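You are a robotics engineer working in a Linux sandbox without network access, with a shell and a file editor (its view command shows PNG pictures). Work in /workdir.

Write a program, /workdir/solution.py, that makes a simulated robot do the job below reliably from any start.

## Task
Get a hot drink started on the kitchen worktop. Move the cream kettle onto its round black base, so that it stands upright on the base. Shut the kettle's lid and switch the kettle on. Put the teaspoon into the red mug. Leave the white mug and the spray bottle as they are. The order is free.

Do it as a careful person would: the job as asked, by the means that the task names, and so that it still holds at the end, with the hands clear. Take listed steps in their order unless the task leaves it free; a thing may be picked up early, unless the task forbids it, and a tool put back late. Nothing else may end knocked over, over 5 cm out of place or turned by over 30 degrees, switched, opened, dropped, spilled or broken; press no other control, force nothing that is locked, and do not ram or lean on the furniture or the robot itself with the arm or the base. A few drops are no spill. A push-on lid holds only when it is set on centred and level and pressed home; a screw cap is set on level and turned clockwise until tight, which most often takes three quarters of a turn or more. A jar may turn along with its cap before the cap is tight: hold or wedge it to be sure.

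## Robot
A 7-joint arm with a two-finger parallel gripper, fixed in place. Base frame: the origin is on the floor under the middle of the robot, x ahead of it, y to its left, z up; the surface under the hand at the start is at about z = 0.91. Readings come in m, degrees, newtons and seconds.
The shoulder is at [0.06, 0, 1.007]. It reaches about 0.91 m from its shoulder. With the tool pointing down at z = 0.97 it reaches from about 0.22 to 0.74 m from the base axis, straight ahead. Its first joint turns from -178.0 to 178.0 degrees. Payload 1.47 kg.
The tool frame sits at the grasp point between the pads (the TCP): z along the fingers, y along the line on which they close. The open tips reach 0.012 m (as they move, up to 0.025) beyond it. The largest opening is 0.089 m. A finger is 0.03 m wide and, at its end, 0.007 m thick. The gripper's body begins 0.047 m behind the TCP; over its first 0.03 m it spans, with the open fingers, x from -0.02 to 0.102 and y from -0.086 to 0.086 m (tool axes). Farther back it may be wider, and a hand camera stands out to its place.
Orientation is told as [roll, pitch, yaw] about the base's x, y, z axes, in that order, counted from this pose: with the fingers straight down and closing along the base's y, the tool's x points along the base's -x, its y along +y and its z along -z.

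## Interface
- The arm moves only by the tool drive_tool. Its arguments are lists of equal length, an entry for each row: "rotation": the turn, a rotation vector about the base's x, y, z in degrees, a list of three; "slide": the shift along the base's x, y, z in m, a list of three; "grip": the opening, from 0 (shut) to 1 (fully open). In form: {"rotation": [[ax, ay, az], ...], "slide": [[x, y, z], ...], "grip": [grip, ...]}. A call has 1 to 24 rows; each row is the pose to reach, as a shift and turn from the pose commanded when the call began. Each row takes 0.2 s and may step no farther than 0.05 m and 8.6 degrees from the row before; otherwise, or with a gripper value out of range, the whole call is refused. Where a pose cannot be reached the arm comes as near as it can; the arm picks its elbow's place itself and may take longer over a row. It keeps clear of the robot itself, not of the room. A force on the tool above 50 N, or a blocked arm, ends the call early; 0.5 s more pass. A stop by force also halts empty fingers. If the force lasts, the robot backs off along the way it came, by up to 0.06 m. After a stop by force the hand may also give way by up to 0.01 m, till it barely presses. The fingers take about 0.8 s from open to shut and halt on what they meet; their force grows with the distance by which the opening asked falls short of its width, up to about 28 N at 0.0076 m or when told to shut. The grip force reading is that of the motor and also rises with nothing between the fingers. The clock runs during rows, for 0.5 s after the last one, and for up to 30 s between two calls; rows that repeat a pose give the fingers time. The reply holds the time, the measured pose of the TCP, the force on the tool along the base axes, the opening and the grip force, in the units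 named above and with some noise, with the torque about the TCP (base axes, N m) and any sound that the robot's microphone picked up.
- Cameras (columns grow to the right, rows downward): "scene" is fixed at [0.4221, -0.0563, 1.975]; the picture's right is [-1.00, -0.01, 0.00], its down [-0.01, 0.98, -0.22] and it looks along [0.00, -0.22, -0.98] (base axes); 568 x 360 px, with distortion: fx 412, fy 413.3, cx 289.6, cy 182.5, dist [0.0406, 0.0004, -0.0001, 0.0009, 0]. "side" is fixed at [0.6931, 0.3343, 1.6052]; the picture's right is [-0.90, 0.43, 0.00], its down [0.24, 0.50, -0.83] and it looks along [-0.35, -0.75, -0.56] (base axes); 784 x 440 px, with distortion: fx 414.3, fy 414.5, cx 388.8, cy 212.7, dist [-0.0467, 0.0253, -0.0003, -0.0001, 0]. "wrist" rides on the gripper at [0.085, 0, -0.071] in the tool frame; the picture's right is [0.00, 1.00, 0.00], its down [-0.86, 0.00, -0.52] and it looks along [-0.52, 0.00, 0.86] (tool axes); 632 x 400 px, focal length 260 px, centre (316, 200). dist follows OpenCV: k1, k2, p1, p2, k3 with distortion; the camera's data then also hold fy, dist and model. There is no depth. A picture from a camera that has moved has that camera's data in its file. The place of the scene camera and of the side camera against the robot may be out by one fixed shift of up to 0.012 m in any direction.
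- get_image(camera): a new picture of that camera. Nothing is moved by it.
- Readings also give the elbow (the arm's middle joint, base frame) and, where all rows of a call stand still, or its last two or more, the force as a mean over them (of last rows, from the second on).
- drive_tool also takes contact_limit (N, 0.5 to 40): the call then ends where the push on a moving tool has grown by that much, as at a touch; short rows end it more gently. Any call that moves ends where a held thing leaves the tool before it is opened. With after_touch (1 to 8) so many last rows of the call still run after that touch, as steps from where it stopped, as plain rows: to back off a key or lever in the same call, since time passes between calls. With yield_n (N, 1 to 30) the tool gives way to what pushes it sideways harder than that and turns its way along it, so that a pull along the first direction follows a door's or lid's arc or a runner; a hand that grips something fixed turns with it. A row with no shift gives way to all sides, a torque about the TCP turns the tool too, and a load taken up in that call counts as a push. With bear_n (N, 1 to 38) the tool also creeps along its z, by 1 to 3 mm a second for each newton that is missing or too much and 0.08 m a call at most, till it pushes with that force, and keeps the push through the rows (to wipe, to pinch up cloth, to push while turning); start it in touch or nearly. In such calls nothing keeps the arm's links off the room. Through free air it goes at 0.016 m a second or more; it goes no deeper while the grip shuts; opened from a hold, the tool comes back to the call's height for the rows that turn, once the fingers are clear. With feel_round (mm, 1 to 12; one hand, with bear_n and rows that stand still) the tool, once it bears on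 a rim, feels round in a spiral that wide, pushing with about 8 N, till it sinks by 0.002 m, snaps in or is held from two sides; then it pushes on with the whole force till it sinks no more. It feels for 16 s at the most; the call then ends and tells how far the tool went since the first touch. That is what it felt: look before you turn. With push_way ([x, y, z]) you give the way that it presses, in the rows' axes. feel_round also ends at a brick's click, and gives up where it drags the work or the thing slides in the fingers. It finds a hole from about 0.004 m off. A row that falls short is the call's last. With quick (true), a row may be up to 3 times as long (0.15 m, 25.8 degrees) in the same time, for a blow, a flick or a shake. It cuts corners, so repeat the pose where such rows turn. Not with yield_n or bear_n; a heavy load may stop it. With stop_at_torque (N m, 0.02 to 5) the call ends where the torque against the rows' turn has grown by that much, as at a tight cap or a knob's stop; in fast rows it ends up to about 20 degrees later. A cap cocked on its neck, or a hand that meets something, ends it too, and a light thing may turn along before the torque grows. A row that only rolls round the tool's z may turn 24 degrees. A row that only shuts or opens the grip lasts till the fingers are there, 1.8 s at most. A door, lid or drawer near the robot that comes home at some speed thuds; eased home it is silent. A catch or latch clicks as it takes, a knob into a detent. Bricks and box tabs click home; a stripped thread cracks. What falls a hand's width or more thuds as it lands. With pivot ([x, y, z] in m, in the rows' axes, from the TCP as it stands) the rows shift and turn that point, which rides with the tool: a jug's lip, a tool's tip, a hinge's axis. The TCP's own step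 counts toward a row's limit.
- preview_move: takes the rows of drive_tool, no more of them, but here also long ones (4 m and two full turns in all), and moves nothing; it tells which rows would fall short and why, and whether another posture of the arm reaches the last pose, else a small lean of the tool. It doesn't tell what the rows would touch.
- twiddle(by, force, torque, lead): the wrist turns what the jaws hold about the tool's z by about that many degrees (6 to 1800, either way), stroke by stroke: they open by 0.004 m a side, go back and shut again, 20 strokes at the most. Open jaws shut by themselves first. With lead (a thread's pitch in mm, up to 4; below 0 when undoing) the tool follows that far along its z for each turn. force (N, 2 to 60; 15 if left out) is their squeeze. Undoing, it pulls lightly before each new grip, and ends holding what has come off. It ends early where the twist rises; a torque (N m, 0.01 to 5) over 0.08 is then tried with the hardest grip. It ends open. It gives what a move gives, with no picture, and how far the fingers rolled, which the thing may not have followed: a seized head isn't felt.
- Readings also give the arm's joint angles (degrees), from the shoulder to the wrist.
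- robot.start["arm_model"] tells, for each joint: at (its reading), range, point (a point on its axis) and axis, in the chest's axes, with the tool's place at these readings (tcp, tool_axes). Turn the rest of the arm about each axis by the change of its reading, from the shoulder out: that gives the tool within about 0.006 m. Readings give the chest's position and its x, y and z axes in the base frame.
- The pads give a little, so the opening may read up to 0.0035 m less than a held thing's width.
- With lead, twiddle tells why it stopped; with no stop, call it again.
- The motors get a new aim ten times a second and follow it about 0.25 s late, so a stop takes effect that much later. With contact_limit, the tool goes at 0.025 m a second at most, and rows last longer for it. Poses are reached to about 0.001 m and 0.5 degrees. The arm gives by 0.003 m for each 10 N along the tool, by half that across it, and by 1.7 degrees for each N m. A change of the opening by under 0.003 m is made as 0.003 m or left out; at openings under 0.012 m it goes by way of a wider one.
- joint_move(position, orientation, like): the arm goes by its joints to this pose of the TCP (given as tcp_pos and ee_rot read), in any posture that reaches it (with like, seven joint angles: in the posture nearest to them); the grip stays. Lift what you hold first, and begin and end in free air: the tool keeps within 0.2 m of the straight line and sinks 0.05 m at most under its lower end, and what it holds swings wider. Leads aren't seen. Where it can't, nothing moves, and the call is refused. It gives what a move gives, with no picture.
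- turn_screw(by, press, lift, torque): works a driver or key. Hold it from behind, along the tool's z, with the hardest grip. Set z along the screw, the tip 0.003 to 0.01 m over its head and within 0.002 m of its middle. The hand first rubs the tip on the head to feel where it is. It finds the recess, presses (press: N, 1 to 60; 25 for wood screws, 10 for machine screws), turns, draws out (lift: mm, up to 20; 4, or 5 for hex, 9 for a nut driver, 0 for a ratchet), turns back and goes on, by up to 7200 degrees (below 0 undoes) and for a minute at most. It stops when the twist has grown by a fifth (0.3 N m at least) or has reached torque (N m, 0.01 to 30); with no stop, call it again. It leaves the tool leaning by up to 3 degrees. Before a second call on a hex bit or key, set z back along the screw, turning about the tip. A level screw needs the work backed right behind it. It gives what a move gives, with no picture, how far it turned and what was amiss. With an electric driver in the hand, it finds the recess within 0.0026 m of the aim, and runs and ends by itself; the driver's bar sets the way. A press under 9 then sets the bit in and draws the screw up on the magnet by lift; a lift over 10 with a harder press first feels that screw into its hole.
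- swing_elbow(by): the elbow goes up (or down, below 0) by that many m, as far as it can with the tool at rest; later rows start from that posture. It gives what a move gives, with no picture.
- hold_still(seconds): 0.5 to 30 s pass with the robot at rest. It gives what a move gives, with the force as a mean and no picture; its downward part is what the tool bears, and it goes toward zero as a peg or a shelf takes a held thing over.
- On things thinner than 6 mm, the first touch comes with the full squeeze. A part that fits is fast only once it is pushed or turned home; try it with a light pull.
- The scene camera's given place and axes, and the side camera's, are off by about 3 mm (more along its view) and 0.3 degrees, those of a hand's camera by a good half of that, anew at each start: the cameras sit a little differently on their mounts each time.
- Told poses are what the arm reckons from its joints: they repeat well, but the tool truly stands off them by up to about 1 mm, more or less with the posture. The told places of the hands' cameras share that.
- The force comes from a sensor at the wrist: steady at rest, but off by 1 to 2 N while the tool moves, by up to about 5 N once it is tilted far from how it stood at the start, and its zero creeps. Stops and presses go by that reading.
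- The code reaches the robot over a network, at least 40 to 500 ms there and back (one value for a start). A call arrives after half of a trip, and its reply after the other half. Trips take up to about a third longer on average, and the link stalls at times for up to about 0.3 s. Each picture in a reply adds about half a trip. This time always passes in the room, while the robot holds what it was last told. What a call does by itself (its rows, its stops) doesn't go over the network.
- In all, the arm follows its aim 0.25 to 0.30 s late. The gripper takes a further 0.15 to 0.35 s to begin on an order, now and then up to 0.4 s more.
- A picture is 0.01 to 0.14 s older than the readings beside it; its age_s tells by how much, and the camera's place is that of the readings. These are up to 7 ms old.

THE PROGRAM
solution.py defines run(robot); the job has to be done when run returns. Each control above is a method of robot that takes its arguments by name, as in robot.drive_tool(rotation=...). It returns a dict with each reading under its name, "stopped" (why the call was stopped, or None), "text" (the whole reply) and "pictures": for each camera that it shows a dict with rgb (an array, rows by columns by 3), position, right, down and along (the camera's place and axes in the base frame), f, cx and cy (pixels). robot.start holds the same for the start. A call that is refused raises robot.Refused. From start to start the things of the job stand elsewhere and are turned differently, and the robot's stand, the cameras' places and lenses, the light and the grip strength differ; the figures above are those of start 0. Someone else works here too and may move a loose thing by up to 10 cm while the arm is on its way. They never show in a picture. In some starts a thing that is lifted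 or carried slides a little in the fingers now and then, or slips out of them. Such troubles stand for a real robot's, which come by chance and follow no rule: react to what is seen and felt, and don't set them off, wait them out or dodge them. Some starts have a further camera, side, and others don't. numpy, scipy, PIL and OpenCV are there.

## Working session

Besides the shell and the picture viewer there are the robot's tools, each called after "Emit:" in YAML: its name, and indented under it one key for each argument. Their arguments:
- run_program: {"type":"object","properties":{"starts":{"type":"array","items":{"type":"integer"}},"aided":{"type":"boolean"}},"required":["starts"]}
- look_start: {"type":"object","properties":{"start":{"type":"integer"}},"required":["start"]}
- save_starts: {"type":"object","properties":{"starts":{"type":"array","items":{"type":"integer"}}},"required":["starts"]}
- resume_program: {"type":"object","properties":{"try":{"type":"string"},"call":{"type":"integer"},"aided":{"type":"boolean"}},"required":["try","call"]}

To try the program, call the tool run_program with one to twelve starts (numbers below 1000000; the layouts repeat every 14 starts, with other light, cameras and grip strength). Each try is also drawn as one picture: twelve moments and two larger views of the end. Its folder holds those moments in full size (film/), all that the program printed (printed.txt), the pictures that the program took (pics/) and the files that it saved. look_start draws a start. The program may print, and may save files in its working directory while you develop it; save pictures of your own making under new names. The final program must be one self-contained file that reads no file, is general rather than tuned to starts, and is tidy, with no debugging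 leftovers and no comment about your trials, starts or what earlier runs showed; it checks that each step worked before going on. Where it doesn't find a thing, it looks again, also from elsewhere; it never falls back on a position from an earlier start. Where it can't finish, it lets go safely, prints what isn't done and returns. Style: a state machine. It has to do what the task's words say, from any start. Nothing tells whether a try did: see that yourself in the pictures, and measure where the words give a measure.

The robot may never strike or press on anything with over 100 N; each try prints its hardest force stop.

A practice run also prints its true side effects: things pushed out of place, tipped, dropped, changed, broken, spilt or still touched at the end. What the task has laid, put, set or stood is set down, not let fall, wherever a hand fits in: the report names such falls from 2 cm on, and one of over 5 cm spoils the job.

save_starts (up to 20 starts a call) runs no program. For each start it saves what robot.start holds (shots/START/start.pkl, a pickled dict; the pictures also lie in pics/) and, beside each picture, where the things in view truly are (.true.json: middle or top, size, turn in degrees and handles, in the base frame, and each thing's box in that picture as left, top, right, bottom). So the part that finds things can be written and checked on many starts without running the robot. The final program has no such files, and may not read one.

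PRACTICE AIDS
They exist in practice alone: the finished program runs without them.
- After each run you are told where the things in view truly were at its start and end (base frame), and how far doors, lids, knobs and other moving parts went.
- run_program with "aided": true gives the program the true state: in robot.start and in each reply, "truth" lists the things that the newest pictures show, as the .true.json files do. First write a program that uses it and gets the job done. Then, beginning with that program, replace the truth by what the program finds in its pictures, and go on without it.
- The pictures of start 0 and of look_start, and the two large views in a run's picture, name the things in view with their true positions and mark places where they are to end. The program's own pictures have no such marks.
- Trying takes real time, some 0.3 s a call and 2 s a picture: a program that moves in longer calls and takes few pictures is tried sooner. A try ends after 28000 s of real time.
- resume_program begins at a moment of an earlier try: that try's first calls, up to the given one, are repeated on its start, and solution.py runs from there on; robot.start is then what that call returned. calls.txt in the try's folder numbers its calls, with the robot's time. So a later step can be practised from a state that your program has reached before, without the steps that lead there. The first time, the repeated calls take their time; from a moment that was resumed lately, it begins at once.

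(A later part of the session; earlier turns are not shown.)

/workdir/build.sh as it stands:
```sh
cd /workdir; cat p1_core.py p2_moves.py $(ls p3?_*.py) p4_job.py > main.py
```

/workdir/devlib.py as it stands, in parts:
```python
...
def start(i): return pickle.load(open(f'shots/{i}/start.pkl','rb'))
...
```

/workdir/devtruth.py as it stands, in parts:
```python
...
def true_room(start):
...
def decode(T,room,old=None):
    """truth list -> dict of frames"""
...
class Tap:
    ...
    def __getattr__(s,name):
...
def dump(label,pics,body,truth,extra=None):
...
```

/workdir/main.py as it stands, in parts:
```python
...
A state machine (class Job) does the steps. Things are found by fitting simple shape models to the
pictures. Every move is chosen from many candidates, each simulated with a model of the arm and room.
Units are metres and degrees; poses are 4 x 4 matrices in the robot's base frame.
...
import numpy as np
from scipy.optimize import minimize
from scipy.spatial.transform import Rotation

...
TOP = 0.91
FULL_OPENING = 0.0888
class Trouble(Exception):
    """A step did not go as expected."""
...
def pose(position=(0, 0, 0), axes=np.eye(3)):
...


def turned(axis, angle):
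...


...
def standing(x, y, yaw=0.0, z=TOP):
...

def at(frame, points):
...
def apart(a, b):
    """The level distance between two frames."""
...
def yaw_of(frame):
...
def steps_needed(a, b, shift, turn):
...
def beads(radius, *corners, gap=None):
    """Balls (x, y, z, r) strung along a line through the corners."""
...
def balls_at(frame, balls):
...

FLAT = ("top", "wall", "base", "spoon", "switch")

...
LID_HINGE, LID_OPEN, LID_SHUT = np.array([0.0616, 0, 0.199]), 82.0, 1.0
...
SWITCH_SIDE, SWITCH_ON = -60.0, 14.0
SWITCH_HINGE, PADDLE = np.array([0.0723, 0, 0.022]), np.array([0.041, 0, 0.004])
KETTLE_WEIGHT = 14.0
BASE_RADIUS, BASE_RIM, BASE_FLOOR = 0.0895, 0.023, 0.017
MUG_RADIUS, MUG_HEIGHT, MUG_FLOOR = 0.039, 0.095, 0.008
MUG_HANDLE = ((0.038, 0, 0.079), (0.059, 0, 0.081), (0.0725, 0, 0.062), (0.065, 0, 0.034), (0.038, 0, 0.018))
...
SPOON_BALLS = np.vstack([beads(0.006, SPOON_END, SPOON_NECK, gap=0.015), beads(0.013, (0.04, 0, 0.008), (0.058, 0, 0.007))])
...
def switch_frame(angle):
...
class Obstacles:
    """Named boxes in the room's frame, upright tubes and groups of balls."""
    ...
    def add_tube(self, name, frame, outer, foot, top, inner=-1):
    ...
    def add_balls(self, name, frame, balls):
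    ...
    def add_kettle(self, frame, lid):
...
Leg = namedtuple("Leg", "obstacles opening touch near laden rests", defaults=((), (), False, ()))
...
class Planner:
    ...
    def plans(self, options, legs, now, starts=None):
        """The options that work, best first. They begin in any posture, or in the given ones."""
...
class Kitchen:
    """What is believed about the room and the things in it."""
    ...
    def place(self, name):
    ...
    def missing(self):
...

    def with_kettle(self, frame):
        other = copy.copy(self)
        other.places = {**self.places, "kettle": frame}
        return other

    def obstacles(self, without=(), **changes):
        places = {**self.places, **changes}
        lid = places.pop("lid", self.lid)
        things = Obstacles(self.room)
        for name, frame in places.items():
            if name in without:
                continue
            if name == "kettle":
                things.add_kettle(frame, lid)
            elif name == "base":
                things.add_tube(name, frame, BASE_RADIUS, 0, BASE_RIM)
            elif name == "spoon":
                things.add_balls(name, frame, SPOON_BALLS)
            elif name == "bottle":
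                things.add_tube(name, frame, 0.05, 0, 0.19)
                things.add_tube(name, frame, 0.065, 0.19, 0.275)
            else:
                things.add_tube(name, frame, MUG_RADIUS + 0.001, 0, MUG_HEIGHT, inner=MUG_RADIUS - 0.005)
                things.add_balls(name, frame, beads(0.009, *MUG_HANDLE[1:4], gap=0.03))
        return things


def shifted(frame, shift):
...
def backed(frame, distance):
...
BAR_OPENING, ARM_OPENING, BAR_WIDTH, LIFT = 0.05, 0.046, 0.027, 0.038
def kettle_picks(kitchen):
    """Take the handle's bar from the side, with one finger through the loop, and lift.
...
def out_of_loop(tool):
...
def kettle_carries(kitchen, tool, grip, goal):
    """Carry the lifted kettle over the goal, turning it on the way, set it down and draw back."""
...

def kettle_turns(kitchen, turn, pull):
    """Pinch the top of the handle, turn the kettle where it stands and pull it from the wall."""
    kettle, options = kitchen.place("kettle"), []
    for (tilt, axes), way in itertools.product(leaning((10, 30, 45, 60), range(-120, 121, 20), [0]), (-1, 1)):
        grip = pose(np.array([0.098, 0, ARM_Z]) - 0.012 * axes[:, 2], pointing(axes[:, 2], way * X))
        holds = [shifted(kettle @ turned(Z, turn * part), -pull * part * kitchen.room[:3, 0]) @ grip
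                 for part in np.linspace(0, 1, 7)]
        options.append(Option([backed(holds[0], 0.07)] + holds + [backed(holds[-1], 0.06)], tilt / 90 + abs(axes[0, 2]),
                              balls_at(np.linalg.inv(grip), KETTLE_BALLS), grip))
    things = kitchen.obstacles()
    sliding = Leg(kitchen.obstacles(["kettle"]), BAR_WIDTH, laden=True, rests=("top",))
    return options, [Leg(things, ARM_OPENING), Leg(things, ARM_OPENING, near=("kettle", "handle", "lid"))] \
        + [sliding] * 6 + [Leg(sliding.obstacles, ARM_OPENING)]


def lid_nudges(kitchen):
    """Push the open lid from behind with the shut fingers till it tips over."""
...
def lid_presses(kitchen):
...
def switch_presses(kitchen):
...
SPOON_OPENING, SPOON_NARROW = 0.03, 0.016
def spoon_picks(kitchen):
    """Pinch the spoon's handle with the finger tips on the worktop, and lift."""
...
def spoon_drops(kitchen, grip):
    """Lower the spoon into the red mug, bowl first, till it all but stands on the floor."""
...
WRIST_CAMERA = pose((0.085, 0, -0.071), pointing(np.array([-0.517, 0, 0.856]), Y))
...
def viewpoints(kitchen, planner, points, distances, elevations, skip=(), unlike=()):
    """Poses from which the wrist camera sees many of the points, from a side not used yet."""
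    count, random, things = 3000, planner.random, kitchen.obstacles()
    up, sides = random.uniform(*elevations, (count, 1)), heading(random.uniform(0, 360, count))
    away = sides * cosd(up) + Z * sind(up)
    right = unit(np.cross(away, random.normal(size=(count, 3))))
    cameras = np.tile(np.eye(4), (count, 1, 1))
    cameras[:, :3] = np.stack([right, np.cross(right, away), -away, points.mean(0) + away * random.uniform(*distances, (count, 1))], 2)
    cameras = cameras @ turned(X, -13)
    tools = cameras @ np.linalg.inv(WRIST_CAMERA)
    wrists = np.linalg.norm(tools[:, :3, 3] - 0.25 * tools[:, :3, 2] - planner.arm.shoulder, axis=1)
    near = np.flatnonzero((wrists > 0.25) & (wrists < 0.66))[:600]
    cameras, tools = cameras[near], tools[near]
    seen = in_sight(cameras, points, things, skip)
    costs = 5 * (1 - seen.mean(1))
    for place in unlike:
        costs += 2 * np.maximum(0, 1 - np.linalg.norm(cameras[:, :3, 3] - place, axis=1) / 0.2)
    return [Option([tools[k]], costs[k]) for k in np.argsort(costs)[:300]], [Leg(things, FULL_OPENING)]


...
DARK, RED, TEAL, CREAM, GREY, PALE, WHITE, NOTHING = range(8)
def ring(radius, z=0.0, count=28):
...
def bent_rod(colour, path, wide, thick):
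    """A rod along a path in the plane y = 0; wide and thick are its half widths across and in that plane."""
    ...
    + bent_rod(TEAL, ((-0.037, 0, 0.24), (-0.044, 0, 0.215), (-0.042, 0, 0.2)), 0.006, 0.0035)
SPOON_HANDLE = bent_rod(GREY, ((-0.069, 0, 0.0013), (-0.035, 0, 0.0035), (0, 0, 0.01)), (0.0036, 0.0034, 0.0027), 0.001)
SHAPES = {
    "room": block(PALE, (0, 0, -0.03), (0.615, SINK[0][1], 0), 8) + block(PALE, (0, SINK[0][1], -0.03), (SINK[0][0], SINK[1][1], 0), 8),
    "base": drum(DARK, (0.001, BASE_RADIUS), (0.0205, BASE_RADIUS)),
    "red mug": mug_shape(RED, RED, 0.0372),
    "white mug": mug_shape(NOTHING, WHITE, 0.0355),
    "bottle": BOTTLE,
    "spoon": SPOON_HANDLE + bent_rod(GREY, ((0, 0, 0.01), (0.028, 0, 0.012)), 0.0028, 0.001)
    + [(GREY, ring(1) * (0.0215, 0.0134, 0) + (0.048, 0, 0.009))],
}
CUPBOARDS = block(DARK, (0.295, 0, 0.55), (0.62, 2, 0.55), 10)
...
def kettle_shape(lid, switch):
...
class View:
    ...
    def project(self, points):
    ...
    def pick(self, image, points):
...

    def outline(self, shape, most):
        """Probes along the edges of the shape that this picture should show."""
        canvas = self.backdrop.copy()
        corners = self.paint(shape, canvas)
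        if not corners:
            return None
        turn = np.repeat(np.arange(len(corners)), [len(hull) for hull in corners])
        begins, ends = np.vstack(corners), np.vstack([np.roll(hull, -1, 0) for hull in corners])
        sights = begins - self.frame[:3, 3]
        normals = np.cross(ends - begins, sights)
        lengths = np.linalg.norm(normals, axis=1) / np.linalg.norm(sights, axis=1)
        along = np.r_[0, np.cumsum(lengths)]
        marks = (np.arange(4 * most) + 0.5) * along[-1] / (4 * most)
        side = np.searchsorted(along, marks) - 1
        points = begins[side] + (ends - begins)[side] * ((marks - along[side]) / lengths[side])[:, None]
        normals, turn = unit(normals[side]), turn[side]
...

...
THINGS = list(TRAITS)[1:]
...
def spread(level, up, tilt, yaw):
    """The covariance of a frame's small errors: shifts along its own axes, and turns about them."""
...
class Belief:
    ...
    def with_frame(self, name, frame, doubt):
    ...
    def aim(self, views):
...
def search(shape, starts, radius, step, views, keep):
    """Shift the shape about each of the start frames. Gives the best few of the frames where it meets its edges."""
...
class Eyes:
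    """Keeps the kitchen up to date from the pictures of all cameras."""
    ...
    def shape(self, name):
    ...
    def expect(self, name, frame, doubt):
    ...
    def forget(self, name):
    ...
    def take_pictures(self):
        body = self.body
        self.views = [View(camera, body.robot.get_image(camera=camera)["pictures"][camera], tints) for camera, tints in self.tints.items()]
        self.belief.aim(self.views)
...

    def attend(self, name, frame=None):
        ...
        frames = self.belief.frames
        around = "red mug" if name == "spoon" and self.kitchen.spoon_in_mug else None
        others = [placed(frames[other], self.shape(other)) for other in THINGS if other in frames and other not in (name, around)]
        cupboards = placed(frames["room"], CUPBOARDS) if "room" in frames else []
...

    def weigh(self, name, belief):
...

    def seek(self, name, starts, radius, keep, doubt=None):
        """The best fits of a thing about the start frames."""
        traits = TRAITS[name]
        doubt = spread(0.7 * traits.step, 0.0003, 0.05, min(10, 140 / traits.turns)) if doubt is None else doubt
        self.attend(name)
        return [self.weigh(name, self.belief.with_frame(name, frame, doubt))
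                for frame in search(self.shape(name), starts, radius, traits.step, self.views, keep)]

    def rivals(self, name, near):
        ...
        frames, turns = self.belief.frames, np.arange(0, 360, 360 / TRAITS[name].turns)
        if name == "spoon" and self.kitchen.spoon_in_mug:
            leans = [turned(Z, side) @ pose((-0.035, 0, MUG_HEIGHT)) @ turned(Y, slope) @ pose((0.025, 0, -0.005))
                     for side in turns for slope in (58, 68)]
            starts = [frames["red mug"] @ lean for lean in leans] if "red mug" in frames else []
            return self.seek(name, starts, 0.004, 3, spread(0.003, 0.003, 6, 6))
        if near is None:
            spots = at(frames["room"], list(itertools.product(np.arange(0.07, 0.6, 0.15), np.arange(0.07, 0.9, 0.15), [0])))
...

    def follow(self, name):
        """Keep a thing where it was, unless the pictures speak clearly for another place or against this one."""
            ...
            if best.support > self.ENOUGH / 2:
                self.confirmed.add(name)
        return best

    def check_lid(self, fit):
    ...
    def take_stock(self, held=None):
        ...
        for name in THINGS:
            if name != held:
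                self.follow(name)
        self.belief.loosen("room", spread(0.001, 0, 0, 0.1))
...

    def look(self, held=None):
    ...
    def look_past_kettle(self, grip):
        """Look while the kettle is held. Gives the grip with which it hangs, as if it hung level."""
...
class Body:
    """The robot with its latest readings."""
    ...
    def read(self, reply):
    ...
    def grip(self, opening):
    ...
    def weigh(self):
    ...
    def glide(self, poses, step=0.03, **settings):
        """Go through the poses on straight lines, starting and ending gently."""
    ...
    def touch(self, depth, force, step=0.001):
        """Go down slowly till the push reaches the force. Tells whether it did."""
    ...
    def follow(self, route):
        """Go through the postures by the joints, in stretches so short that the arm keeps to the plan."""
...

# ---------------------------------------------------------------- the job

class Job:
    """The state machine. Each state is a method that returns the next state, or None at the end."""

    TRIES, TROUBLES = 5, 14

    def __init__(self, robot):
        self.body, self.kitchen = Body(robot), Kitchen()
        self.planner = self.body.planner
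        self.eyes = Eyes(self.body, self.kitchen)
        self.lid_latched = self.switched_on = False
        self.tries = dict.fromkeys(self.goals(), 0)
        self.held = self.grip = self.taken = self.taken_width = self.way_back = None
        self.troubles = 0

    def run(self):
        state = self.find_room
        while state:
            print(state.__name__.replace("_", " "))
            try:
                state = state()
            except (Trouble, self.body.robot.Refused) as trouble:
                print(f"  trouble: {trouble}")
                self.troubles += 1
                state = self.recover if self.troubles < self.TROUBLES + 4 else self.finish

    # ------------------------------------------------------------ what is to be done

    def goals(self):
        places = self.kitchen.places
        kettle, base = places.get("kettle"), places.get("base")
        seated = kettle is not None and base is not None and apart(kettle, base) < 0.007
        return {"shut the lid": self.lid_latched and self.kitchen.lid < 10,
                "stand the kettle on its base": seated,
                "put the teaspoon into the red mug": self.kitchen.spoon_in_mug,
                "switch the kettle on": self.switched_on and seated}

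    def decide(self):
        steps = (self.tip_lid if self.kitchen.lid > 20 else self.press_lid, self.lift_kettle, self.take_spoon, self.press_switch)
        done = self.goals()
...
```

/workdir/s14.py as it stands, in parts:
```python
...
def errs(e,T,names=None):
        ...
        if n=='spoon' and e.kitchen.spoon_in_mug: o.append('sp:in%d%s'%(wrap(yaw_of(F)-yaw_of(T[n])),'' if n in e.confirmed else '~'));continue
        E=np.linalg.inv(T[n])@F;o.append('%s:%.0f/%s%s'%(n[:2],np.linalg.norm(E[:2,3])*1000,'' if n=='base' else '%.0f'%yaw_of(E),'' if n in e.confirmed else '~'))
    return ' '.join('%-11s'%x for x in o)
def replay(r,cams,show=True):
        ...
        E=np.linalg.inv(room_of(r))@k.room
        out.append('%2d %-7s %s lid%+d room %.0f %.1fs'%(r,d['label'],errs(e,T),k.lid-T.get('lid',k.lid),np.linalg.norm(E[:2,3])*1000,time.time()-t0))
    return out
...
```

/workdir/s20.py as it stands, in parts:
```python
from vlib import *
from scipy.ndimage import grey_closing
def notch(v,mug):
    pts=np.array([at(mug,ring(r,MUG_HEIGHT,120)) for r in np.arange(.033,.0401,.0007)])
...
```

View /workdir/v/a.png

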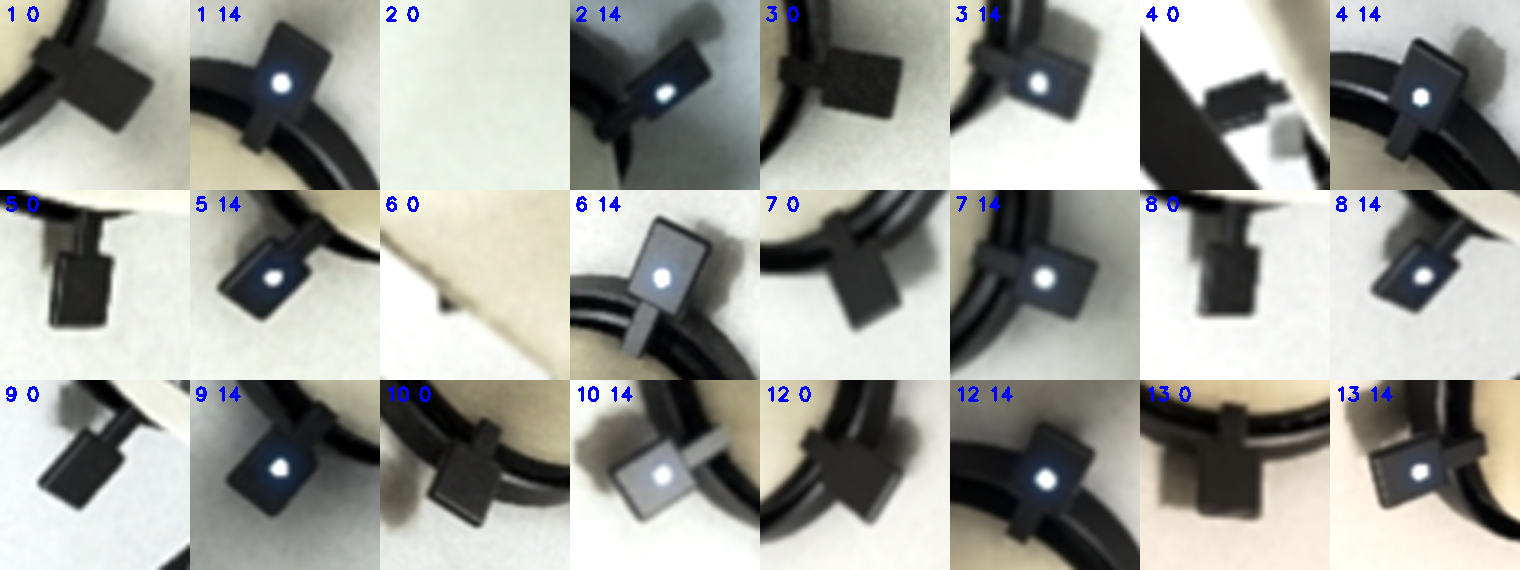

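```bash
cd /workdir && cp p4_job.py p4_old.txt && python3 - <<'E'
def edit(f,*pairs):
    s=open(f).read()
    for a,b in pairs:
        assert s.count(a)==1,(f,a,s.count(a))
        s=s.replace(a,b)
    open(f,'w').write(s)
edit('p1_core.py',
 ('SWITCH_HINGE, PADDLE = np.array([0.0723, 0, 0.022]), np.array([0.041, 0, 0.004])','SWITCH_HINGE, PADDLE, LAMP = np.array([[0.0723, 0, 0.022], [0.041, 0, 0.004], [0.036, 0, 0.003]])'),
 ('FLAT = ("top", "wall", "base", "spoon", "switch")','# Where tall things may stand that have not been found, and what does not block a view.\nUNSEEN = ((0.2, 0, 0), (0.62, 0.8, 0.32))\nFLAT = ("top", "wall", "base", "spoon", "switch", "unseen")'))
edit('p2_moves.py',
 ('''    def with_kettle(self, frame):''','''    def resting(self, kettle):
        """The kettle's frame when it stands there: on its base if it is over it."""
        on_base = "base" in self.places and apart(kettle, self.places["base"]) < 0.03
        return standing(*kettle[:2, 3], yaw_of(kettle), TOP + BASE_FLOOR * on_base)

    def with_kettle(self, frame):'''),
 ('''    def obstacles(self, without=(), **changes):
        places = {**self.places, **changes}
        lid = places.pop("lid", self.lid)
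        things = Obstacles(self.room)
        for name, frame in places.items():''','''    def obstacles(self, without=(), lid=None):
        things = Obstacles(self.room)
        for name, frame in self.places.items():'''),
 ('things.add_kettle(frame, lid)','things.add_kettle(frame, self.lid if lid is None else lid)'),
 ('''                things.add_balls(name, frame, beads(0.009, *MUG_HANDLE[1:4], gap=0.03))
''','''                things.add_balls(name, frame, beads(0.009, *MUG_HANDLE[1:4], gap=0.03))
                if name == "red mug" and self.spoon_in_mug:
                    things.add_tube(name, frame, 0.055, MUG_HEIGHT, 0.135)
'''),
 ('''    count, random, things = 3000, planner.random, kitchen.obstacles()
''','''    count, random, things = 3000, planner.random, kitchen.obstacles()
    if {"kettle", "bottle"} & set(kitchen.missing()):
        things.boxes.append(("unseen", UNSEEN))
'''))
edit('p3a_shapes.py',
 ('SPOON_HANDLE = bent_rod(GREY, ((-0.069, 0, 0.0013), (-0.035, 0, 0.0035), (0, 0, 0.01)), (0.0036, 0.0034, 0.0027), 0.001)\n',
  'SPOON = bent_rod(GREY, ((-0.069, 0, 0.0013), (-0.035, 0, 0.0035), (0, 0, 0.01), (0.028, 0, 0.012)), (0.0036, 0.0034, 0.0027, 0.0028), 0.001) \\\n    + [(GREY, ring(1) * (0.0215, 0.0134, 0) + (0.048, 0, 0.009))]\n'),
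 ('''    "spoon": SPOON_HANDLE + bent_rod(GREY, ((0, 0, 0.01), (0.028, 0, 0.012)), 0.0028, 0.001)
    + [(GREY, ring(1) * (0.0215, 0.0134, 0) + (0.048, 0, 0.009))],
''','    "spoon": SPOON,\n'))
edit('p3b_view.py',
 ('''    def outline(self, shape, most):''','''    def whiteness(self, points):
        x, y = np.moveaxis(self.project(points)[0], -1, 0).astype(np.float32)
        return cv2.remap(self.image.min(2), x, y, cv2.INTER_LINEAR, borderMode=cv2.BORDER_REPLICATE)

    def outline(self, shape, most):'''))
edit('p3d_eyes.py',
 ('''        if name == "kettle":
            return kettle_shape(self.kitchen.lid, self.kitchen.switch)
        return SPOON_HANDLE if name == "spoon" and self.kitchen.spoon_in_mug else SHAPES[name]
''','''        return kettle_shape(self.kitchen.lid, self.kitchen.switch) if name == "kettle" else SHAPES[name]
'''),
 ('''        around = "red mug" if name == "spoon" and self.kitchen.spoon_in_mug else None
''',''),
 ('other not in (name, around)','other != name'),
 ('''        return [self.weigh(name, self.belief.with_frame(name, frame, doubt))
                for frame in search(self.shape(name), starts, radius, traits.step, self.views, keep)]
''','''        frames = search(self.shape(name), starts, radius, traits.step, self.views, keep)
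        if name == "kettle":
            frames = map(self.kitchen.resting, frames)
        return [self.weigh(name, self.belief.with_frame(name, frame, doubt)) for frame in frames]
'''),
 ('def seek(self, name, starts, radius, keep, doubt=None):','def seek(self, name, starts, radius, keep):'),
 (' if doubt is None else doubt',''),
 ('''        if name == "spoon" and self.kitchen.spoon_in_mug:
            leans = [turned(Z, side) @ pose((-0.035, 0, MUG_HEIGHT)) @ turned(Y, slope) @ pose((0.025, 0, -0.005))
                     for side in turns for slope in (58, 68)]
            starts = [frames["red mug"] @ lean for lean in leans] if "red mug" in frames else []
            return self.seek(name, starts, 0.004, 3, spread(0.003, 0.003, 6, 6))
''',''),
 ('''                self.confirmed.add(name)
        return best
''','''                self.confirmed.add(name)
'''),
 ('''            if name != held:
''','''            if name != held and not (name == "spoon" and self.kitchen.spoon_in_mug):
'''))
s=open('p3d_eyes.py').read()
s+='''
    def wrist_view(self):
        self.belief.aim(self.views)
        return next(view for view in self.views if view.name == "wrist")

    def rim_broken(self):
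        """Whether the wrist camera shows a handle across the red mug's white rim."""
        rings = [ring(radius, MUG_HEIGHT, 120) for radius in np.linspace(0.033, 0.04, 11)]
        rim = self.wrist_view().whiteness(at(self.kitchen.place("red mug"), rings)).max(0)
        return "red mug" in self.confirmed and bool((rim < 0.75 * grey_closing(rim, 11, mode="wrap")).any())

    def lamp_lit(self):
        """Whether the wrist camera shows a bright spot on the kettle's switch."""
        spots = np.array(list(itertools.product(*[np.linspace(-0.005, 0.005, 11)] * 2, [0])))
        points = LAMP + spots[:, None] + np.vstack([0 * Z, ring(0.0065, count=12)])
        white = self.wrist_view().whiteness(at(self.kitchen.place("kettle") @ switch_frame(SWITCH_ON), points))
        return bool((white[:, 0] - white[:, 1:].max(1)).max() > 40)
'''
open('p3d_eyes.py','w').write(s)
edit('p1_core.py',('from scipy.optimize import minimize\n','from scipy.ndimage import grey_closing\n'))

s=open('p4_job.py').read()
s=s[:s.index('# ---------------------------------------------------------------- the job')]
s+='''# ---------------------------------------------------------------- the job

# What a close look at a thing takes in: points in the thing's frame, and the camera's distances and elevations.
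Sight = namedtuple("Sight", "thing points distances elevations skip")
SIGHTS = {
    "kettle": Sight("kettle", np.vstack([(0, 0, 0.2), (0.125, 0, 0.1), ring(0.09, count=6)]), (0.32, 0.42), (30, 55), ("kettle", "handle", "lid")),
    "switch": Sight("kettle", at(switch_frame(0), LAMP + ring(0.012, count=4)), (0.24, 0.34), (35, 65), ()),
    "red mug": Sight("red mug", np.vstack([0.13 * Z, ring(0.04, MUG_HEIGHT, 6)]), (0.2, 0.28), (62, 88), ("red mug",)),
    "spoon": Sight("spoon", SPOON_BALLS[::3, :3], (0.24, 0.34), (50, 88), ()),
}


class Job:
    """The state machine. Each state is a method that returns the next state, or None at the end."""

    TRIES, TROUBLES = 6, 16

    def __init__(self, robot):
        self.body, self.kitchen = Body(robot), Kitchen()
        self.planner = self.body.planner
        self.eyes = Eyes(self.body, self.kitchen)
        self.lid_latched = self.switched_on = False
        self.tries = dict.fromkeys(self.goals(), 0)
        self.held = self.grip = self.taken = self.way_back = None
        self.troubles = 0

    def run(self):
        state = self.find_room
        while state:
            print(state.__name__.replace("_", " "))
            try:
                state = state()
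            except (Trouble, self.body.robot.Refused) as trouble:
                print(f"  trouble: {trouble}")
                self.troubles += 1
                state = self.recover if self.troubles < self.TROUBLES + 4 else self.finish

    # ------------------------------------------------------------ what is to be done

    def goals(self):
        kettle, base = (self.kitchen.places.get(name) for name in ("kettle", "base"))
        seated = kettle is not None and base is not None and apart(kettle, base) < (0.01 if self.switched_on else 0.007)
        return {"shut the lid": self.lid_latched and self.kitchen.lid == LID_SHUT,
                "stand the kettle on its base": seated,
                "put the teaspoon into the red mug": self.kitchen.spoon_in_mug,
                "switch the kettle on": self.switched_on and seated}

    def decide(self):
        """Take the open step that was tried least. The switch waits for the other steps."""
        steps = (self.press_lid if self.kitchen.lid == LID_SHUT else self.tip_lid, self.lift_kettle, self.take_spoon, self.press_switch)
        done = self.goals()
        waiting = [(self.tries[goal], k, goal) for k, goal in enumerate(done) if not done[goal] and self.tries[goal] < self.TRIES]
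        ready = [entry for entry in waiting if entry[1] < 3]
        if not ready and all(list(done.values())[:2]):
            ready = waiting
        if not ready:
            return self.finish
        _, k, goal = min(ready)
        self.tries[goal] += 1
        return steps[k]

    # ------------------------------------------------------------ shared parts of the states

    def travel(self, plans, leg, load=None, accept=None):
        """Go to the beginning of the best plan to which there is a free way."""
        verdicts, searches = {}, 0
        for plan in plans:
            key = plan.poses.tobytes()
            if accept and not verdicts.get(key, True):
                continue
            verdicts[key] = verdicts.get(key) or not accept or accept(plan)
            if verdicts[key]:
                route = self.planner.route(self.body.joints, plan.first, leg, load)
                if route:
                    self.body.follow(route)
                    return
                searches += 1
            if searches > 10 or len(verdicts) > 40:
                break
        raise Trouble("no free way for the arm")

    def reach(self, moves, thing, accept=None):
        """Go to where a move begins, look again, and plan the move anew from there."""
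        body = self.body
        for attempt in range(4):
            options, legs = moves()
            if not self.held:
                body.grip(legs[0].opening)
            load = options[0].load if legs[0].laden else None
            self.travel(self.planner.plans(options, legs, body.joints), legs[0], load, accept)
            self.eyes.look(self.held)
            if not (attempt or self.held or thing in self.eyes.confirmed):
                self.inspect(thing)
                continue
            options, legs = moves()
            near = [option._replace(poses=[body.tool] + option.poses) for option in options
                    if steps_needed(body.tool, option.poses[0], 0.04, 14) == 1]
            for plan in self.planner.plans(near, legs[:1] + legs, body.joints, body.joints)[:4]:
                if not accept or accept(plan):
                    self.way_back = [body.tool]
                    return plan
        raise Trouble(f"the {thing} keeps being elsewhere")

    def view(self, points, distances, elevations, skip, stands):
        """Look at the points with the wrist camera, from a place unlike the earlier stands."""
        body = self.body
        body.grip(FULL_OPENING)
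        options, legs = viewpoints(self.kitchen, self.planner, points, distances, elevations, skip, stands)
        self.travel(self.planner.plans(options, legs, body.joints), legs[0])
        stands.append((body.tool @ WRIST_CAMERA)[:3, 3])
        self.eyes.look()

    def inspect(self, what, shows=None):
        """Look closely, from up to three places, till the pictures show what is hoped for. Tells whether they did."""
        sight, stands = SIGHTS[what], []
        for _ in range(3):
            self.view(at(self.kitchen.place(sight.thing), sight.points), *sight[2:], stands)
            if shows() if shows else sight.thing in self.eyes.confirmed:
                return True
        return False

    def draw_back(self, poses):
        self.body.glide(poses, 0.02)
        self.way_back = None

    def release(self):
        """Open the fingers and draw them clear of what they held."""
        body, held = self.body, self.held
        if held == "kettle":
            self.eyes.expect(held, self.kitchen.resting(body.aim @ np.linalg.inv(self.grip)), spread(0.006, 0.0015, 0.8, 5))
        body.grip(BAR_OPENING if held == "kettle" else SPOON_NARROW)
        self.held, self.way_back = None, out_of_loop(body.aim) if held == "kettle" else [backed(body.aim, 0.05)]
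        self.draw_back(self.way_back)

    def press(self, plan, travel, forces):
        """Press ever harder, from just above. Tells whether it clicked, or else bore the hardest push."""
        body, clicks = self.body, self.body.clicks
        body.glide(plan.poses[1:3], 0.02, contact_limit=10)
        for force in forces:
            body.glide([shifted(plan.poses[2], -0.007 * Z)], 0.005, contact_limit=10)
            bore = body.touch(0.008 + travel + force / 2500, force)
            body.glide([plan.poses[2]], 0.005)
            if body.clicks > clicks:
                break
        self.draw_back([plan.poses[1]])
        return bore or body.clicks > clicks

    def carries(self, kitchen, tool, joints, grip):
        """The best way to carry the kettle onto its base after which its switch can be reached."""
        options, legs = kettle_carries(kitchen, tool, grip, shifted(kitchen.place("base"), BASE_FLOOR * Z))
        for plan in self.planner.plans(options, legs, joints, joints)[:25]:
            if len(self.planner.plans(*switch_presses(kitchen.with_kettle(plan.note)), plan.last)) > 25:
                return plan
        return None

    def can_move_kettle(self, kitchen):
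        picks = self.planner.plans(*kettle_picks(kitchen), self.body.joints)
        return any(self.carries(kitchen, pick.poses[-1], pick.last, pick.note) for pick in picks[:60:2])

    # ------------------------------------------------------------ states: getting to know the kitchen

    def find_room(self):
        home = self.body.joints
        for turn in (0, 25, 50, -25, -50):
            self.body.follow([home + turn * np.eye(7)[0]])
            if self.eyes.find_room():
                return self.survey
        print("  the worktop is not in sight")
        return self.finish

    def survey(self):
        """Look over the worktop, from ever new places while a thing is missing."""
        kitchen, stands = self.kitchen, []
        for count, middle in enumerate((0.22, 0.58) * 3):
            spots = [(x, middle + y, z) for x in (0.03, 0.2, 0.37, 0.54) for y in (-0.2, 0, 0.2) for z in (0.01, 0.03 + 0.3 * x)]
            self.view(at(kitchen.room, spots), (0.46, 0.6), (50, 85), (*kitchen.places, "handle", "lid"), stands)
            if count and not kitchen.missing():
                break
        return self.decide

    # ------------------------------------------------------------ states: the lid

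    def tip_lid(self):
        body, kitchen = self.body, self.kitchen
        plan = self.reach(lambda: lid_nudges(kitchen), "kettle")
        self.lid_latched = False
        body.glide(plan.poses[1:3], 0.02, contact_limit=6)
        body.glide(plan.poses[3:4], 0.006, contact_limit=6)
        self.draw_back(plan.poses[4:])
        kitchen.lid = LID_SHUT
        self.eyes.look()
        if kitchen.lid != LID_SHUT:
            raise Trouble("the lid stayed open")
        return self.press_lid

    def press_lid(self):
        plan = self.reach(lambda: lid_presses(self.kitchen), "kettle")
        if self.kitchen.lid != LID_SHUT:
            raise Trouble("the lid is open")
        self.lid_latched = self.press(plan, 0.004, (12, 24, 38))
        if not self.lid_latched:
            raise Trouble("the lid did not catch")
        return self.decide

    # ------------------------------------------------------------ states: the kettle

    def lift_kettle(self):
        body, kitchen = self.body, self.kitchen
        if not self.can_move_kettle(kitchen):
            return self.turn_kettle
        plan = self.reach(lambda: kettle_picks(kitchen), "kettle", lambda p: self.carries(kitchen, p.poses[-1], p.last, p.note))
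        body.glide(plan.poses[1:4], 0.02, contact_limit=6)
        unladen = body.weigh()
        self.way_back = [plan.poses[3], plan.poses[1]]
        body.glide([plan.poses[4]], 0.008)
        body.grip(0)
        if not 0.018 < body.width < 0.036:
            body.grip(BAR_OPENING)
            raise Trouble("the fingers missed the handle")
        self.held, self.grip, self.taken = "kettle", plan.note, Taking(plan, body.width, unladen, self.troubles)
        self.switched_on, self.way_back, kitchen.switch = False, None, 0.0
        body.glide([plan.poses[5]], 0.008)
        return self.carry_kettle

    def carry_kettle(self):
        body, kitchen = self.body, self.kitchen
        for _ in range(6):
            # A kettle that sags pushes the fingers apart. Its foot has to clear the base's rim all the same.
            sag = np.clip(4 * (body.width - self.taken.width - 0.001), 0, 0.035)
            rise = TOP + LIFT + sag - (body.aim @ np.linalg.inv(self.grip))[2, 3]
            if rise > 0.003:
                body.glide([shifted(body.aim, rise * Z)], 0.008)
            if body.weigh() - self.taken.unladen < 0.4 * KETTLE_WEIGHT:
                print("  the kettle does not hang in the hand")
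                return self.let_go
            self.grip = self.eyes.look_past_kettle(self.grip)
            way = apart(body.aim @ np.linalg.inv(self.grip), kitchen.place("base"))
            if way < 0.012:
                return self.set_kettle_down
            plan = self.carries(kitchen, body.aim, body.joints, self.grip)
            if not plan:
                break
            body.glide(plan.poses[1:3 if way > 0.2 else 4], 0.016)
        raise Trouble("no way to carry the kettle to its base")

    def set_kettle_down(self):
        body, kitchen = self.body, self.kitchen
        kettle = body.aim @ np.linalg.inv(self.grip)
        seat = standing(*kitchen.place("base")[:2, 3], yaw_of(kettle), TOP + BASE_FLOOR)
        body.glide([shifted(seat, (kettle[2, 3] - seat[2, 3] - 0.008) * Z) @ self.grip], 0.008)
        if not body.touch(body.aim[2, 3] - (seat @ self.grip)[2, 3] + 0.011, 10):
            raise Trouble("the kettle met no base")
        self.grip = self.eyes.look_past_kettle(self.grip)
        if apart(body.aim @ np.linalg.inv(self.grip), kitchen.place("base")) > 0.012:
            raise Trouble("the kettle is not over its base")
        self.release()
        return self.inspect_kettle

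    def inspect_kettle(self):
        self.inspect("kettle", lambda: {"kettle", "base"} <= self.eyes.confirmed)
        return self.decide

    def turn_kettle(self):
        """Turn the kettle where it stands, so that its handle can be taken."""
        body, kitchen = self.body, self.kitchen
        for turn in (45, -45, 70, -70, 100, -100):
            after = kitchen.place("kettle") @ turned(Z, turn)
            if self.planner.plans(*kettle_turns(kitchen, turn), body.joints) and self.can_move_kettle(kitchen.with_kettle(after)):
                break
        else:
            raise Trouble("the kettle's handle is out of reach")
        plan = self.reach(lambda: kettle_turns(kitchen, turn), "kettle")
        body.glide(plan.poses[1:3], 0.02, contact_limit=6)
        try:
            body.grip(0)
            if not 0.016 < body.width < 0.036:
                raise Trouble("the fingers missed the handle")
            body.glide(plan.poses[3:9], 0.01)
        finally:
            body.grip(ARM_OPENING)
            self.way_back = [backed(body.aim, 0.06)]
            self.eyes.expect("kettle", kitchen.resting(body.aim @ np.linalg.inv(plan.note)), spread(0.008, 0.0003, 0.05, 8))
        self.draw_back(self.way_back)
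        return self.inspect_kettle

    # ------------------------------------------------------------ states: the teaspoon

    def take_spoon(self):
        body, kitchen, verdicts = self.body, self.kitchen, {}

        def leads_on(plan):
            key = plan.note.tobytes()
            if key not in verdicts:
                verdicts[key] = len(self.planner.plans(*spoon_drops(kitchen, plan.note), plan.last)) > 5
            return verdicts[key]
        plan = self.reach(lambda: spoon_picks(kitchen), "spoon", leads_on)
        body.glide(plan.poses[1:3], 0.02, contact_limit=6)
        body.glide([shifted(plan.poses[3], 0.005 * Z)], 0.005, contact_limit=4)
        body.touch(0.01, 3, 0.0007)
        body.grip(SPOON_NARROW)
        if abs(body.aim[2, 1]) > 0.08:
            body.touch(0.004, 2, 0.0007)
        body.grip(0)
        if body.width < 0.005:
            body.grip(SPOON_NARROW)
            raise Trouble("the fingers missed the spoon")
        self.held, self.grip, self.taken = "spoon", plan.note, Taking(plan, body.width, 0.0, self.troubles)
        self.eyes.forget("spoon")
        body.glide([plan.poses[4]], 0.01)
        self.way_back = None
        return self.put_spoon

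    def put_spoon(self):
        body, kitchen = self.body, self.kitchen
        plan = self.reach(lambda: spoon_drops(kitchen, self.grip), "red mug")
        mug = kitchen.place("red mug")
        body.glide(plan.poses[1:3], 0.01, contact_limit=5)
        self.eyes.look("spoon")
        if "red mug" not in self.eyes.confirmed or apart(mug, kitchen.place("red mug")) > 0.02:
            raise Trouble("the red mug is not seen round the spoon")
        kitchen.spoon_in_mug = True
        self.release()
        return self.inspect_mug

    def inspect_mug(self):
        if not self.inspect("red mug", self.eyes.rim_broken):
            self.kitchen.spoon_in_mug = False
            raise Trouble("the spoon is not seen in the mug")
        return self.decide

    # ------------------------------------------------------------ states: the switch

    def press_switch(self):
        plan = self.reach(lambda: switch_presses(self.kitchen), "kettle")
        if not self.press(plan, 0.011, (10, 20, 36)):
            raise Trouble("the fingers missed the switch")
        return self.inspect_switch

    def inspect_switch(self):
        self.kitchen.switch = SWITCH_ON
        self.switched_on = self.inspect("switch", self.eyes.lamp_lit)
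        if not self.switched_on:
            self.kitchen.switch = 0.0
            raise Trouble("the kettle's lamp is not lit")
        return self.decide

    # ------------------------------------------------------------ states: after a trouble, and the end

    def recover(self):
        """Draw the hand out. Go on with what it still holds, or else look at everything anew."""
        body = self.body
        if self.held and (body.slipped or body.width < 0.001):
            print(f"  the {self.held} slipped out")
            if self.held == "kettle":
                self.eyes.expect("kettle", self.kitchen.resting(body.aim @ np.linalg.inv(self.grip)), spread(0.015, 0.0003, 0.05, 12))
            self.held, self.way_back = None, [backed(body.aim, 0.07)]
            if body.width > 0.015:
                body.grip(BAR_OPENING)
        way, self.way_back = self.way_back, None
        if way:
            body.glide(way, 0.02, contact_limit=20)
        if self.held and self.taken and self.troubles < min(self.taken.troubles + 3, self.TROUBLES):
            return self.carry_kettle if self.held == "kettle" else self.put_spoon
        if self.held:
            return self.put_back if self.taken else self.let_go
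        if self.troubles >= self.TROUBLES:
            return self.finish
        return self.find_room if self.kitchen.room is None else self.survey

    def put_back(self):
        """Bring what is held to where it was taken from."""
        body, kitchen = self.body, self.kitchen
        pick, self.taken = self.taken.plan, None
        if self.held == "kettle":
            kettle = body.aim @ np.linalg.inv(self.grip)
            body.glide([shifted(body.aim, max(0.0, TOP + LIFT - kettle[2, 3]) * Z)], 0.008)
            options, legs = kettle_carries(kitchen, body.aim, self.grip, pick.poses[4] @ np.linalg.inv(pick.note))
            for plan in self.planner.plans(options, legs, body.joints, body.joints)[:1]:
                body.glide(plan.poses[1:4], 0.016)
        else:
            leg = Leg(kitchen.obstacles(), 0.004, laden=True)
            body.follow(self.planner.route(body.joints, pick.last, leg, balls_at(np.linalg.inv(self.grip), SPOON_BALLS)) or [])
        return self.let_go

    def let_go(self):
        """Lower what is held till it rests on something, and only then open the fingers."""
        self.taken = None
        for _ in range(8):
            if self.body.touch(0.048, 9 if self.held == "kettle" else 3, 0.002):
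                break
        self.release()
        return self.recover

    def finish(self):
        for goal, done in self.goals().items():
            if not done:
                print(f"not done: {goal}")


def run(robot):
    Job(robot).run()
'''
s=s.replace('''

class Job:
''','''
# How a thing was taken: by which plan, the fingers' opening, the weight without it, and the troubles up to then.
Taking = namedtuple("Taking", "plan width unladen troubles")


class Job:
''')
open('p4_job.py','w').write(s)
edit('p2_moves.py',
 ('def kettle_turns(kitchen, turn, pull):\n    """Pinch the top of the handle, turn the kettle where it stands and pull it from the wall."""','def kettle_turns(kitchen, turn):\n    """Pinch the top of the handle and turn the kettle where it stands."""'),
 ('''        holds = [shifted(kettle @ turned(Z, turn * part), -pull * part * kitchen.room[:3, 0]) @ grip
                 for part in np.linspace(0, 1, 7)]
''','''        holds = [kettle @ turned(Z, turn * part) @ grip for part in np.linspace(0, 1, 7)]
'''))
E
sh build.sh && python3 -c "import main" && grep -n minimize main.py
cat > dev_run.py <<'E'
# dev wrapper: real Eyes, with logging against the truth (when aided)
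import sys; sys.path.insert(0,'/workdir')
import numpy as np, pickle, main as M, devtruth
from main import *
def wrapped(robot,hide_side=None,patch=None,save=True):
    tap=devtruth.Tap(robot);aided='truth' in robot.start
    if hide_side is None: hide_side=int(robot.start['pictures']['scene']['rgb'].sum())%3>0
    if hide_side: tap.start=dict(robot.start);tap.start['pictures']={k:v for k,v in robot.start['pictures'].items() if k!='side'}
    room,b=devtruth.true_room(robot.start) if aided and robot.start['time_s']==0 else (None,None)
    job=Job(tap);e=job.eyes;got={};state=['']
    print('layout',b and b[1],'cams',len(e.tints))
    def gi(camera):
        o=devtruth.Tap.__getattr__(tap,'get_image')(camera=camera);got[camera]=o;return o
    tap.get_image=gi
    def mprint(*a):
        tap.log('#%d'%tap.n,*a)
        if a[0].startswith(' ') or a[0].startswith('not'): print('#%d'%tap.n,state[0]+':',*a)
        else: state[0]=a[0]
    M.print=mprint
    stock=e.take_stock
    def take_stock(held=None):
        stock(held);T=[]
        for o in got.values(): T+=[t for t in o.get('truth',[]) if t not in T]
        k=e.kitchen;R=room if room is not None else k.room;D=devtruth.decode(T,R,k.places);s=''
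        for n in THINGS:
            if n not in k.places: s+=' %s:--'%n[:2];continue
            c='' if n in e.confirmed else '~'
            if n not in D: s+=' %s:?%s'%(n[:2],c);continue
            E=np.linalg.inv(D[n])@k.places[n];s+=' %s:%.0f/%s%s'%(n[:2],np.linalg.norm(E[:2,3])*1000,'' if n=='base' else '%.0f'%yaw_of(E),c)
        tap.log('   LOOK%02d'%devtruth.count[0],s,'lid%+d'%(k.lid-D.get('lid',k.lid)),'room %.0f'%(1000*apart(R,k.room)))
        if save: devtruth.dump(state[0],{c:o['pictures'][c] for c,o in got.items()},job.body,T,dict(held=held,room=R,belief=(dict(e.belief.frames),e.belief.doubt),lid=k.lid,tints=e.tints,start={k:v for k,v in robot.start.items() if k!='pictures'}))
    e.take_stock=take_stock
    if patch: patch(job,tap)
    job.run()
    k=job.kitchen
    print('end t%.0f calls %d troubles %d'%(tap.last['time_s'],tap.n,job.troubles),'seat %.1f'%(1000*apart(k.places['kettle'],k.places['base'])) if {'kettle','base'}<=set(k.places) else '')
E
cat > solution.py <<'E'
import sys; sys.path.insert(0,'/workdir')
import dev_run
def run(robot): dev_run.wrapped(robot)
E
cat summ.py last.sh; df -h /workdir | tail -1; du -sh runs
```

```text
import sys,glob,re
# short summary of runs: states and troubles
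for d in sys.argv[1:]:
  for f in sorted(glob.glob('runs/%s*/printed.txt'%d)):
    L=open(f).read().split('\n');print(f.split('/')[1],' | '.join(l.strip()[:110] for l in L if l and not l.lstrip().startswith('#')))
d=$(ls -d runs/* | tail -1); cat $d/printed.txt | cut -c1-260; rm -f v/a.png; python3 mont.py v/a.png ${1:-3} ${2:-560} $(ls $d/pics/*.png | grep -v '/000_') 2>/dev/null
/dev/vda        252G  2.4G   79G   3% /
828M	runs
```

Emit:
run_program:
  starts: [15,25]
  aided: true

```text
start 15: the program ran to its end; ended at 377 s after 229 calls; force stops 0; side effects: none; picture: runs/025_start15/film.png
truly, at the start (base frame, m): kettle middle [0.631, -0.515, 1.008], turned -128.0 degrees; kettle base top [0.279, -0.492, 0.927], turned -59.0 degrees; kettle lid middle [0.618, -0.532, 1.166], turned to 81.9 degrees (shut 0.0, open 82.0); kettle switch middle [0.54, -0.474, 0.932], turned to -0.0 degrees (shut 0.0, open 14.0); teaspoon middle [0.561, 0.031, 0.917], turned 59.0 degrees; mug middle [0.667, -0.225, 0.957], turned 174.0 degrees; tea bag middle [0.354, -0.17, 0.915]; mug middle [0.495, -0.184, 0.957], turned -95.0 degrees
truly, at the end (base frame, m): kettle middle [0.261, -0.521, 1.024], turned -127.0 degrees; kettle base top [0.279, -0.492, 0.927], turned -59.0 degrees; kettle lid middle [0.279, -0.499, 1.125], turned to -0.0 degrees (shut 0.0, open 82.0); kettle switch middle [0.171, -0.483, 0.939], turned to 14.0 degrees (shut 0.0, open 14.0); teaspoon middle [0.687, -0.25, 0.981], turned 92.0 degrees; mug middle [0.667, -0.225, 0.957], turned 174.0 degrees; kettle base middle [0.279, -0.492, 0.921], turned -59.0 degrees; microwave door middle [-0.082, -0.73, 0.993], turned to 0.0 degrees (shut 0.0, open 100.0); tea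 bag middle [0.354, -0.17, 0.915]; top drawer middle [0.388, -0.357, 0.787], slid to 0.0 (shut 0.0, open 0.475)
truly, parts that move: kettle lid turns from 0 (shut) to 82 (open) degrees: 81.9 at the start, -0 to 81.9 on the way, -0 at the end; kettle switch turns from 0 (shut) to 14 (open) degrees: -0 at the start, -0 to 14 on the way, 14 at the end; spray bottle trigger turns from 0 (shut) to 20 (open) degrees: -0 at the start, -0 to -0 on the way, -0 at the end; tap spout turns from 0 (shut) to 60 (open) degrees: 0 at the start, 0 to 0 on the way, 0 at the end; second socket switch turns from -7 (shut) to 7 (open) degrees: 7 at the start, 7 to 7 on the way, 7 at the end; socket switch turns from -7 (shut) to 7 (open) degrees: -7 at the start, -7 to -7 on the way, -7 at the end; top drawer slides from 0 (shut) to 475 (open) mm: 0 at the start, 0 to 0 on the way, 0 at the end; microwave door turns from 0 (shut) to 100 (open) degrees: 0 at the start, 0 to 0 on the way, 0 at the end
layout 1 cams 2
#57 carry kettle:   trouble: no way to carry the kettle to its base
#60 carry kettle:   trouble: no way to carry the kettle to its base
#63 carry kettle:   trouble: no way to carry the kettle to its base
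#120 lift kettle:   trouble: a move was stopped in row 7: the force on the tool changed by as much as was asked; the commanded pose now lies on the row's line, as far along as the tool got
#148 carry kettle:   trouble: no way to carry the kettle to its base
#151 carry kettle:   trouble: no way to carry the kettle to its base
#154 carry kettle:   trouble: no way to carry the kettle to its base
end t377 calls 229 troubles 7 seat 1.3

start 25: the program ran to its end; ended at 246 s after 131 calls; force stops 0; side effects: none; picture: runs/025_start25/film.png
truly, at the start (base frame, m): kettle middle [0.235, -0.82, 1.008], turned -167.0 degrees; kettle base top [0.077, -0.548, 0.927], turned -169.0 degrees; kettle lid middle [0.214, -0.826, 1.166], turned to 81.9 degrees (shut 0.0, open 82.0); kettle switch middle [0.189, -0.732, 0.932], turned to -0.0 degrees (shut 0.0, open 14.0); teaspoon middle [0.596, -0.342, 0.917], turned 78.0 degrees; mug middle [0.626, -0.577, 0.957], turned 155.0 degrees
truly, at the end (base frame, m): kettle middle [0.041, -0.55, 1.024], turned 175.0 degrees; kettle base top [0.075, -0.549, 0.927], turned -168.0 degrees; kettle lid middle [0.069, -0.553, 1.125], turned to -0.0 degrees (shut 0.0, open 82.0); kettle switch middle [0.027, -0.453, 0.939], turned to 14.0 degrees (shut 0.0, open 14.0); teaspoon middle [0.659, -0.598, 0.98], turned -167.0 degrees; mug middle [0.626, -0.577, 0.957], turned 155.0 degrees; kettle base middle [0.075, -0.549, 0.921], turned -168.0 degrees; tea bag middle [0.38, -0.371, 0.915]; top drawer middle [0.271, -0.527, 0.787], slid to 0.0 (shut 0.0, open 0.475); mug middle [0.47, -0.48, 0.957], turned -140.0 degrees; microwave door middle [-0.324, -0.458, 0.993], turned to 0.0 degrees (shut 0.0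, open 100.0)
truly, parts that move: kettle lid turns from 0 (shut) to 82 (open) degrees: 81.9 at the start, -0 to 81.9 on the way, -0 at the end; kettle switch turns from 0 (shut) to 14 (open) degrees: -0 at the start, -0 to 14 on the way, 14 at the end; spray bottle trigger turns from 0 (shut) to 20 (open) degrees: -0 at the start, -0 to -0 on the way, -0 at the end; socket switch turns from -7 (shut) to 7 (open) degrees: -7 at the start, -7 to -7 on the way, -7 at the end; second socket switch turns from -7 (shut) to 7 (open) degrees: 7 at the start, 7 to 7 on the way, 7 at the end; top drawer slides from 0 (shut) to 475 (open) mm: 0 at the start, 0 to 0 on the way, 0 at the end; microwave door turns from 0 (shut) to 100 (open) degrees: 0 at the start, 0 to 0 on the way, 0 at the end; tap spout turns from 0 (shut) to 60 (open) degrees: 0 at the start, 0 to 0 on the way, 0 at the end
layout 11 cams 2
end t246 calls 131 troubles 0 seat 6.4
```

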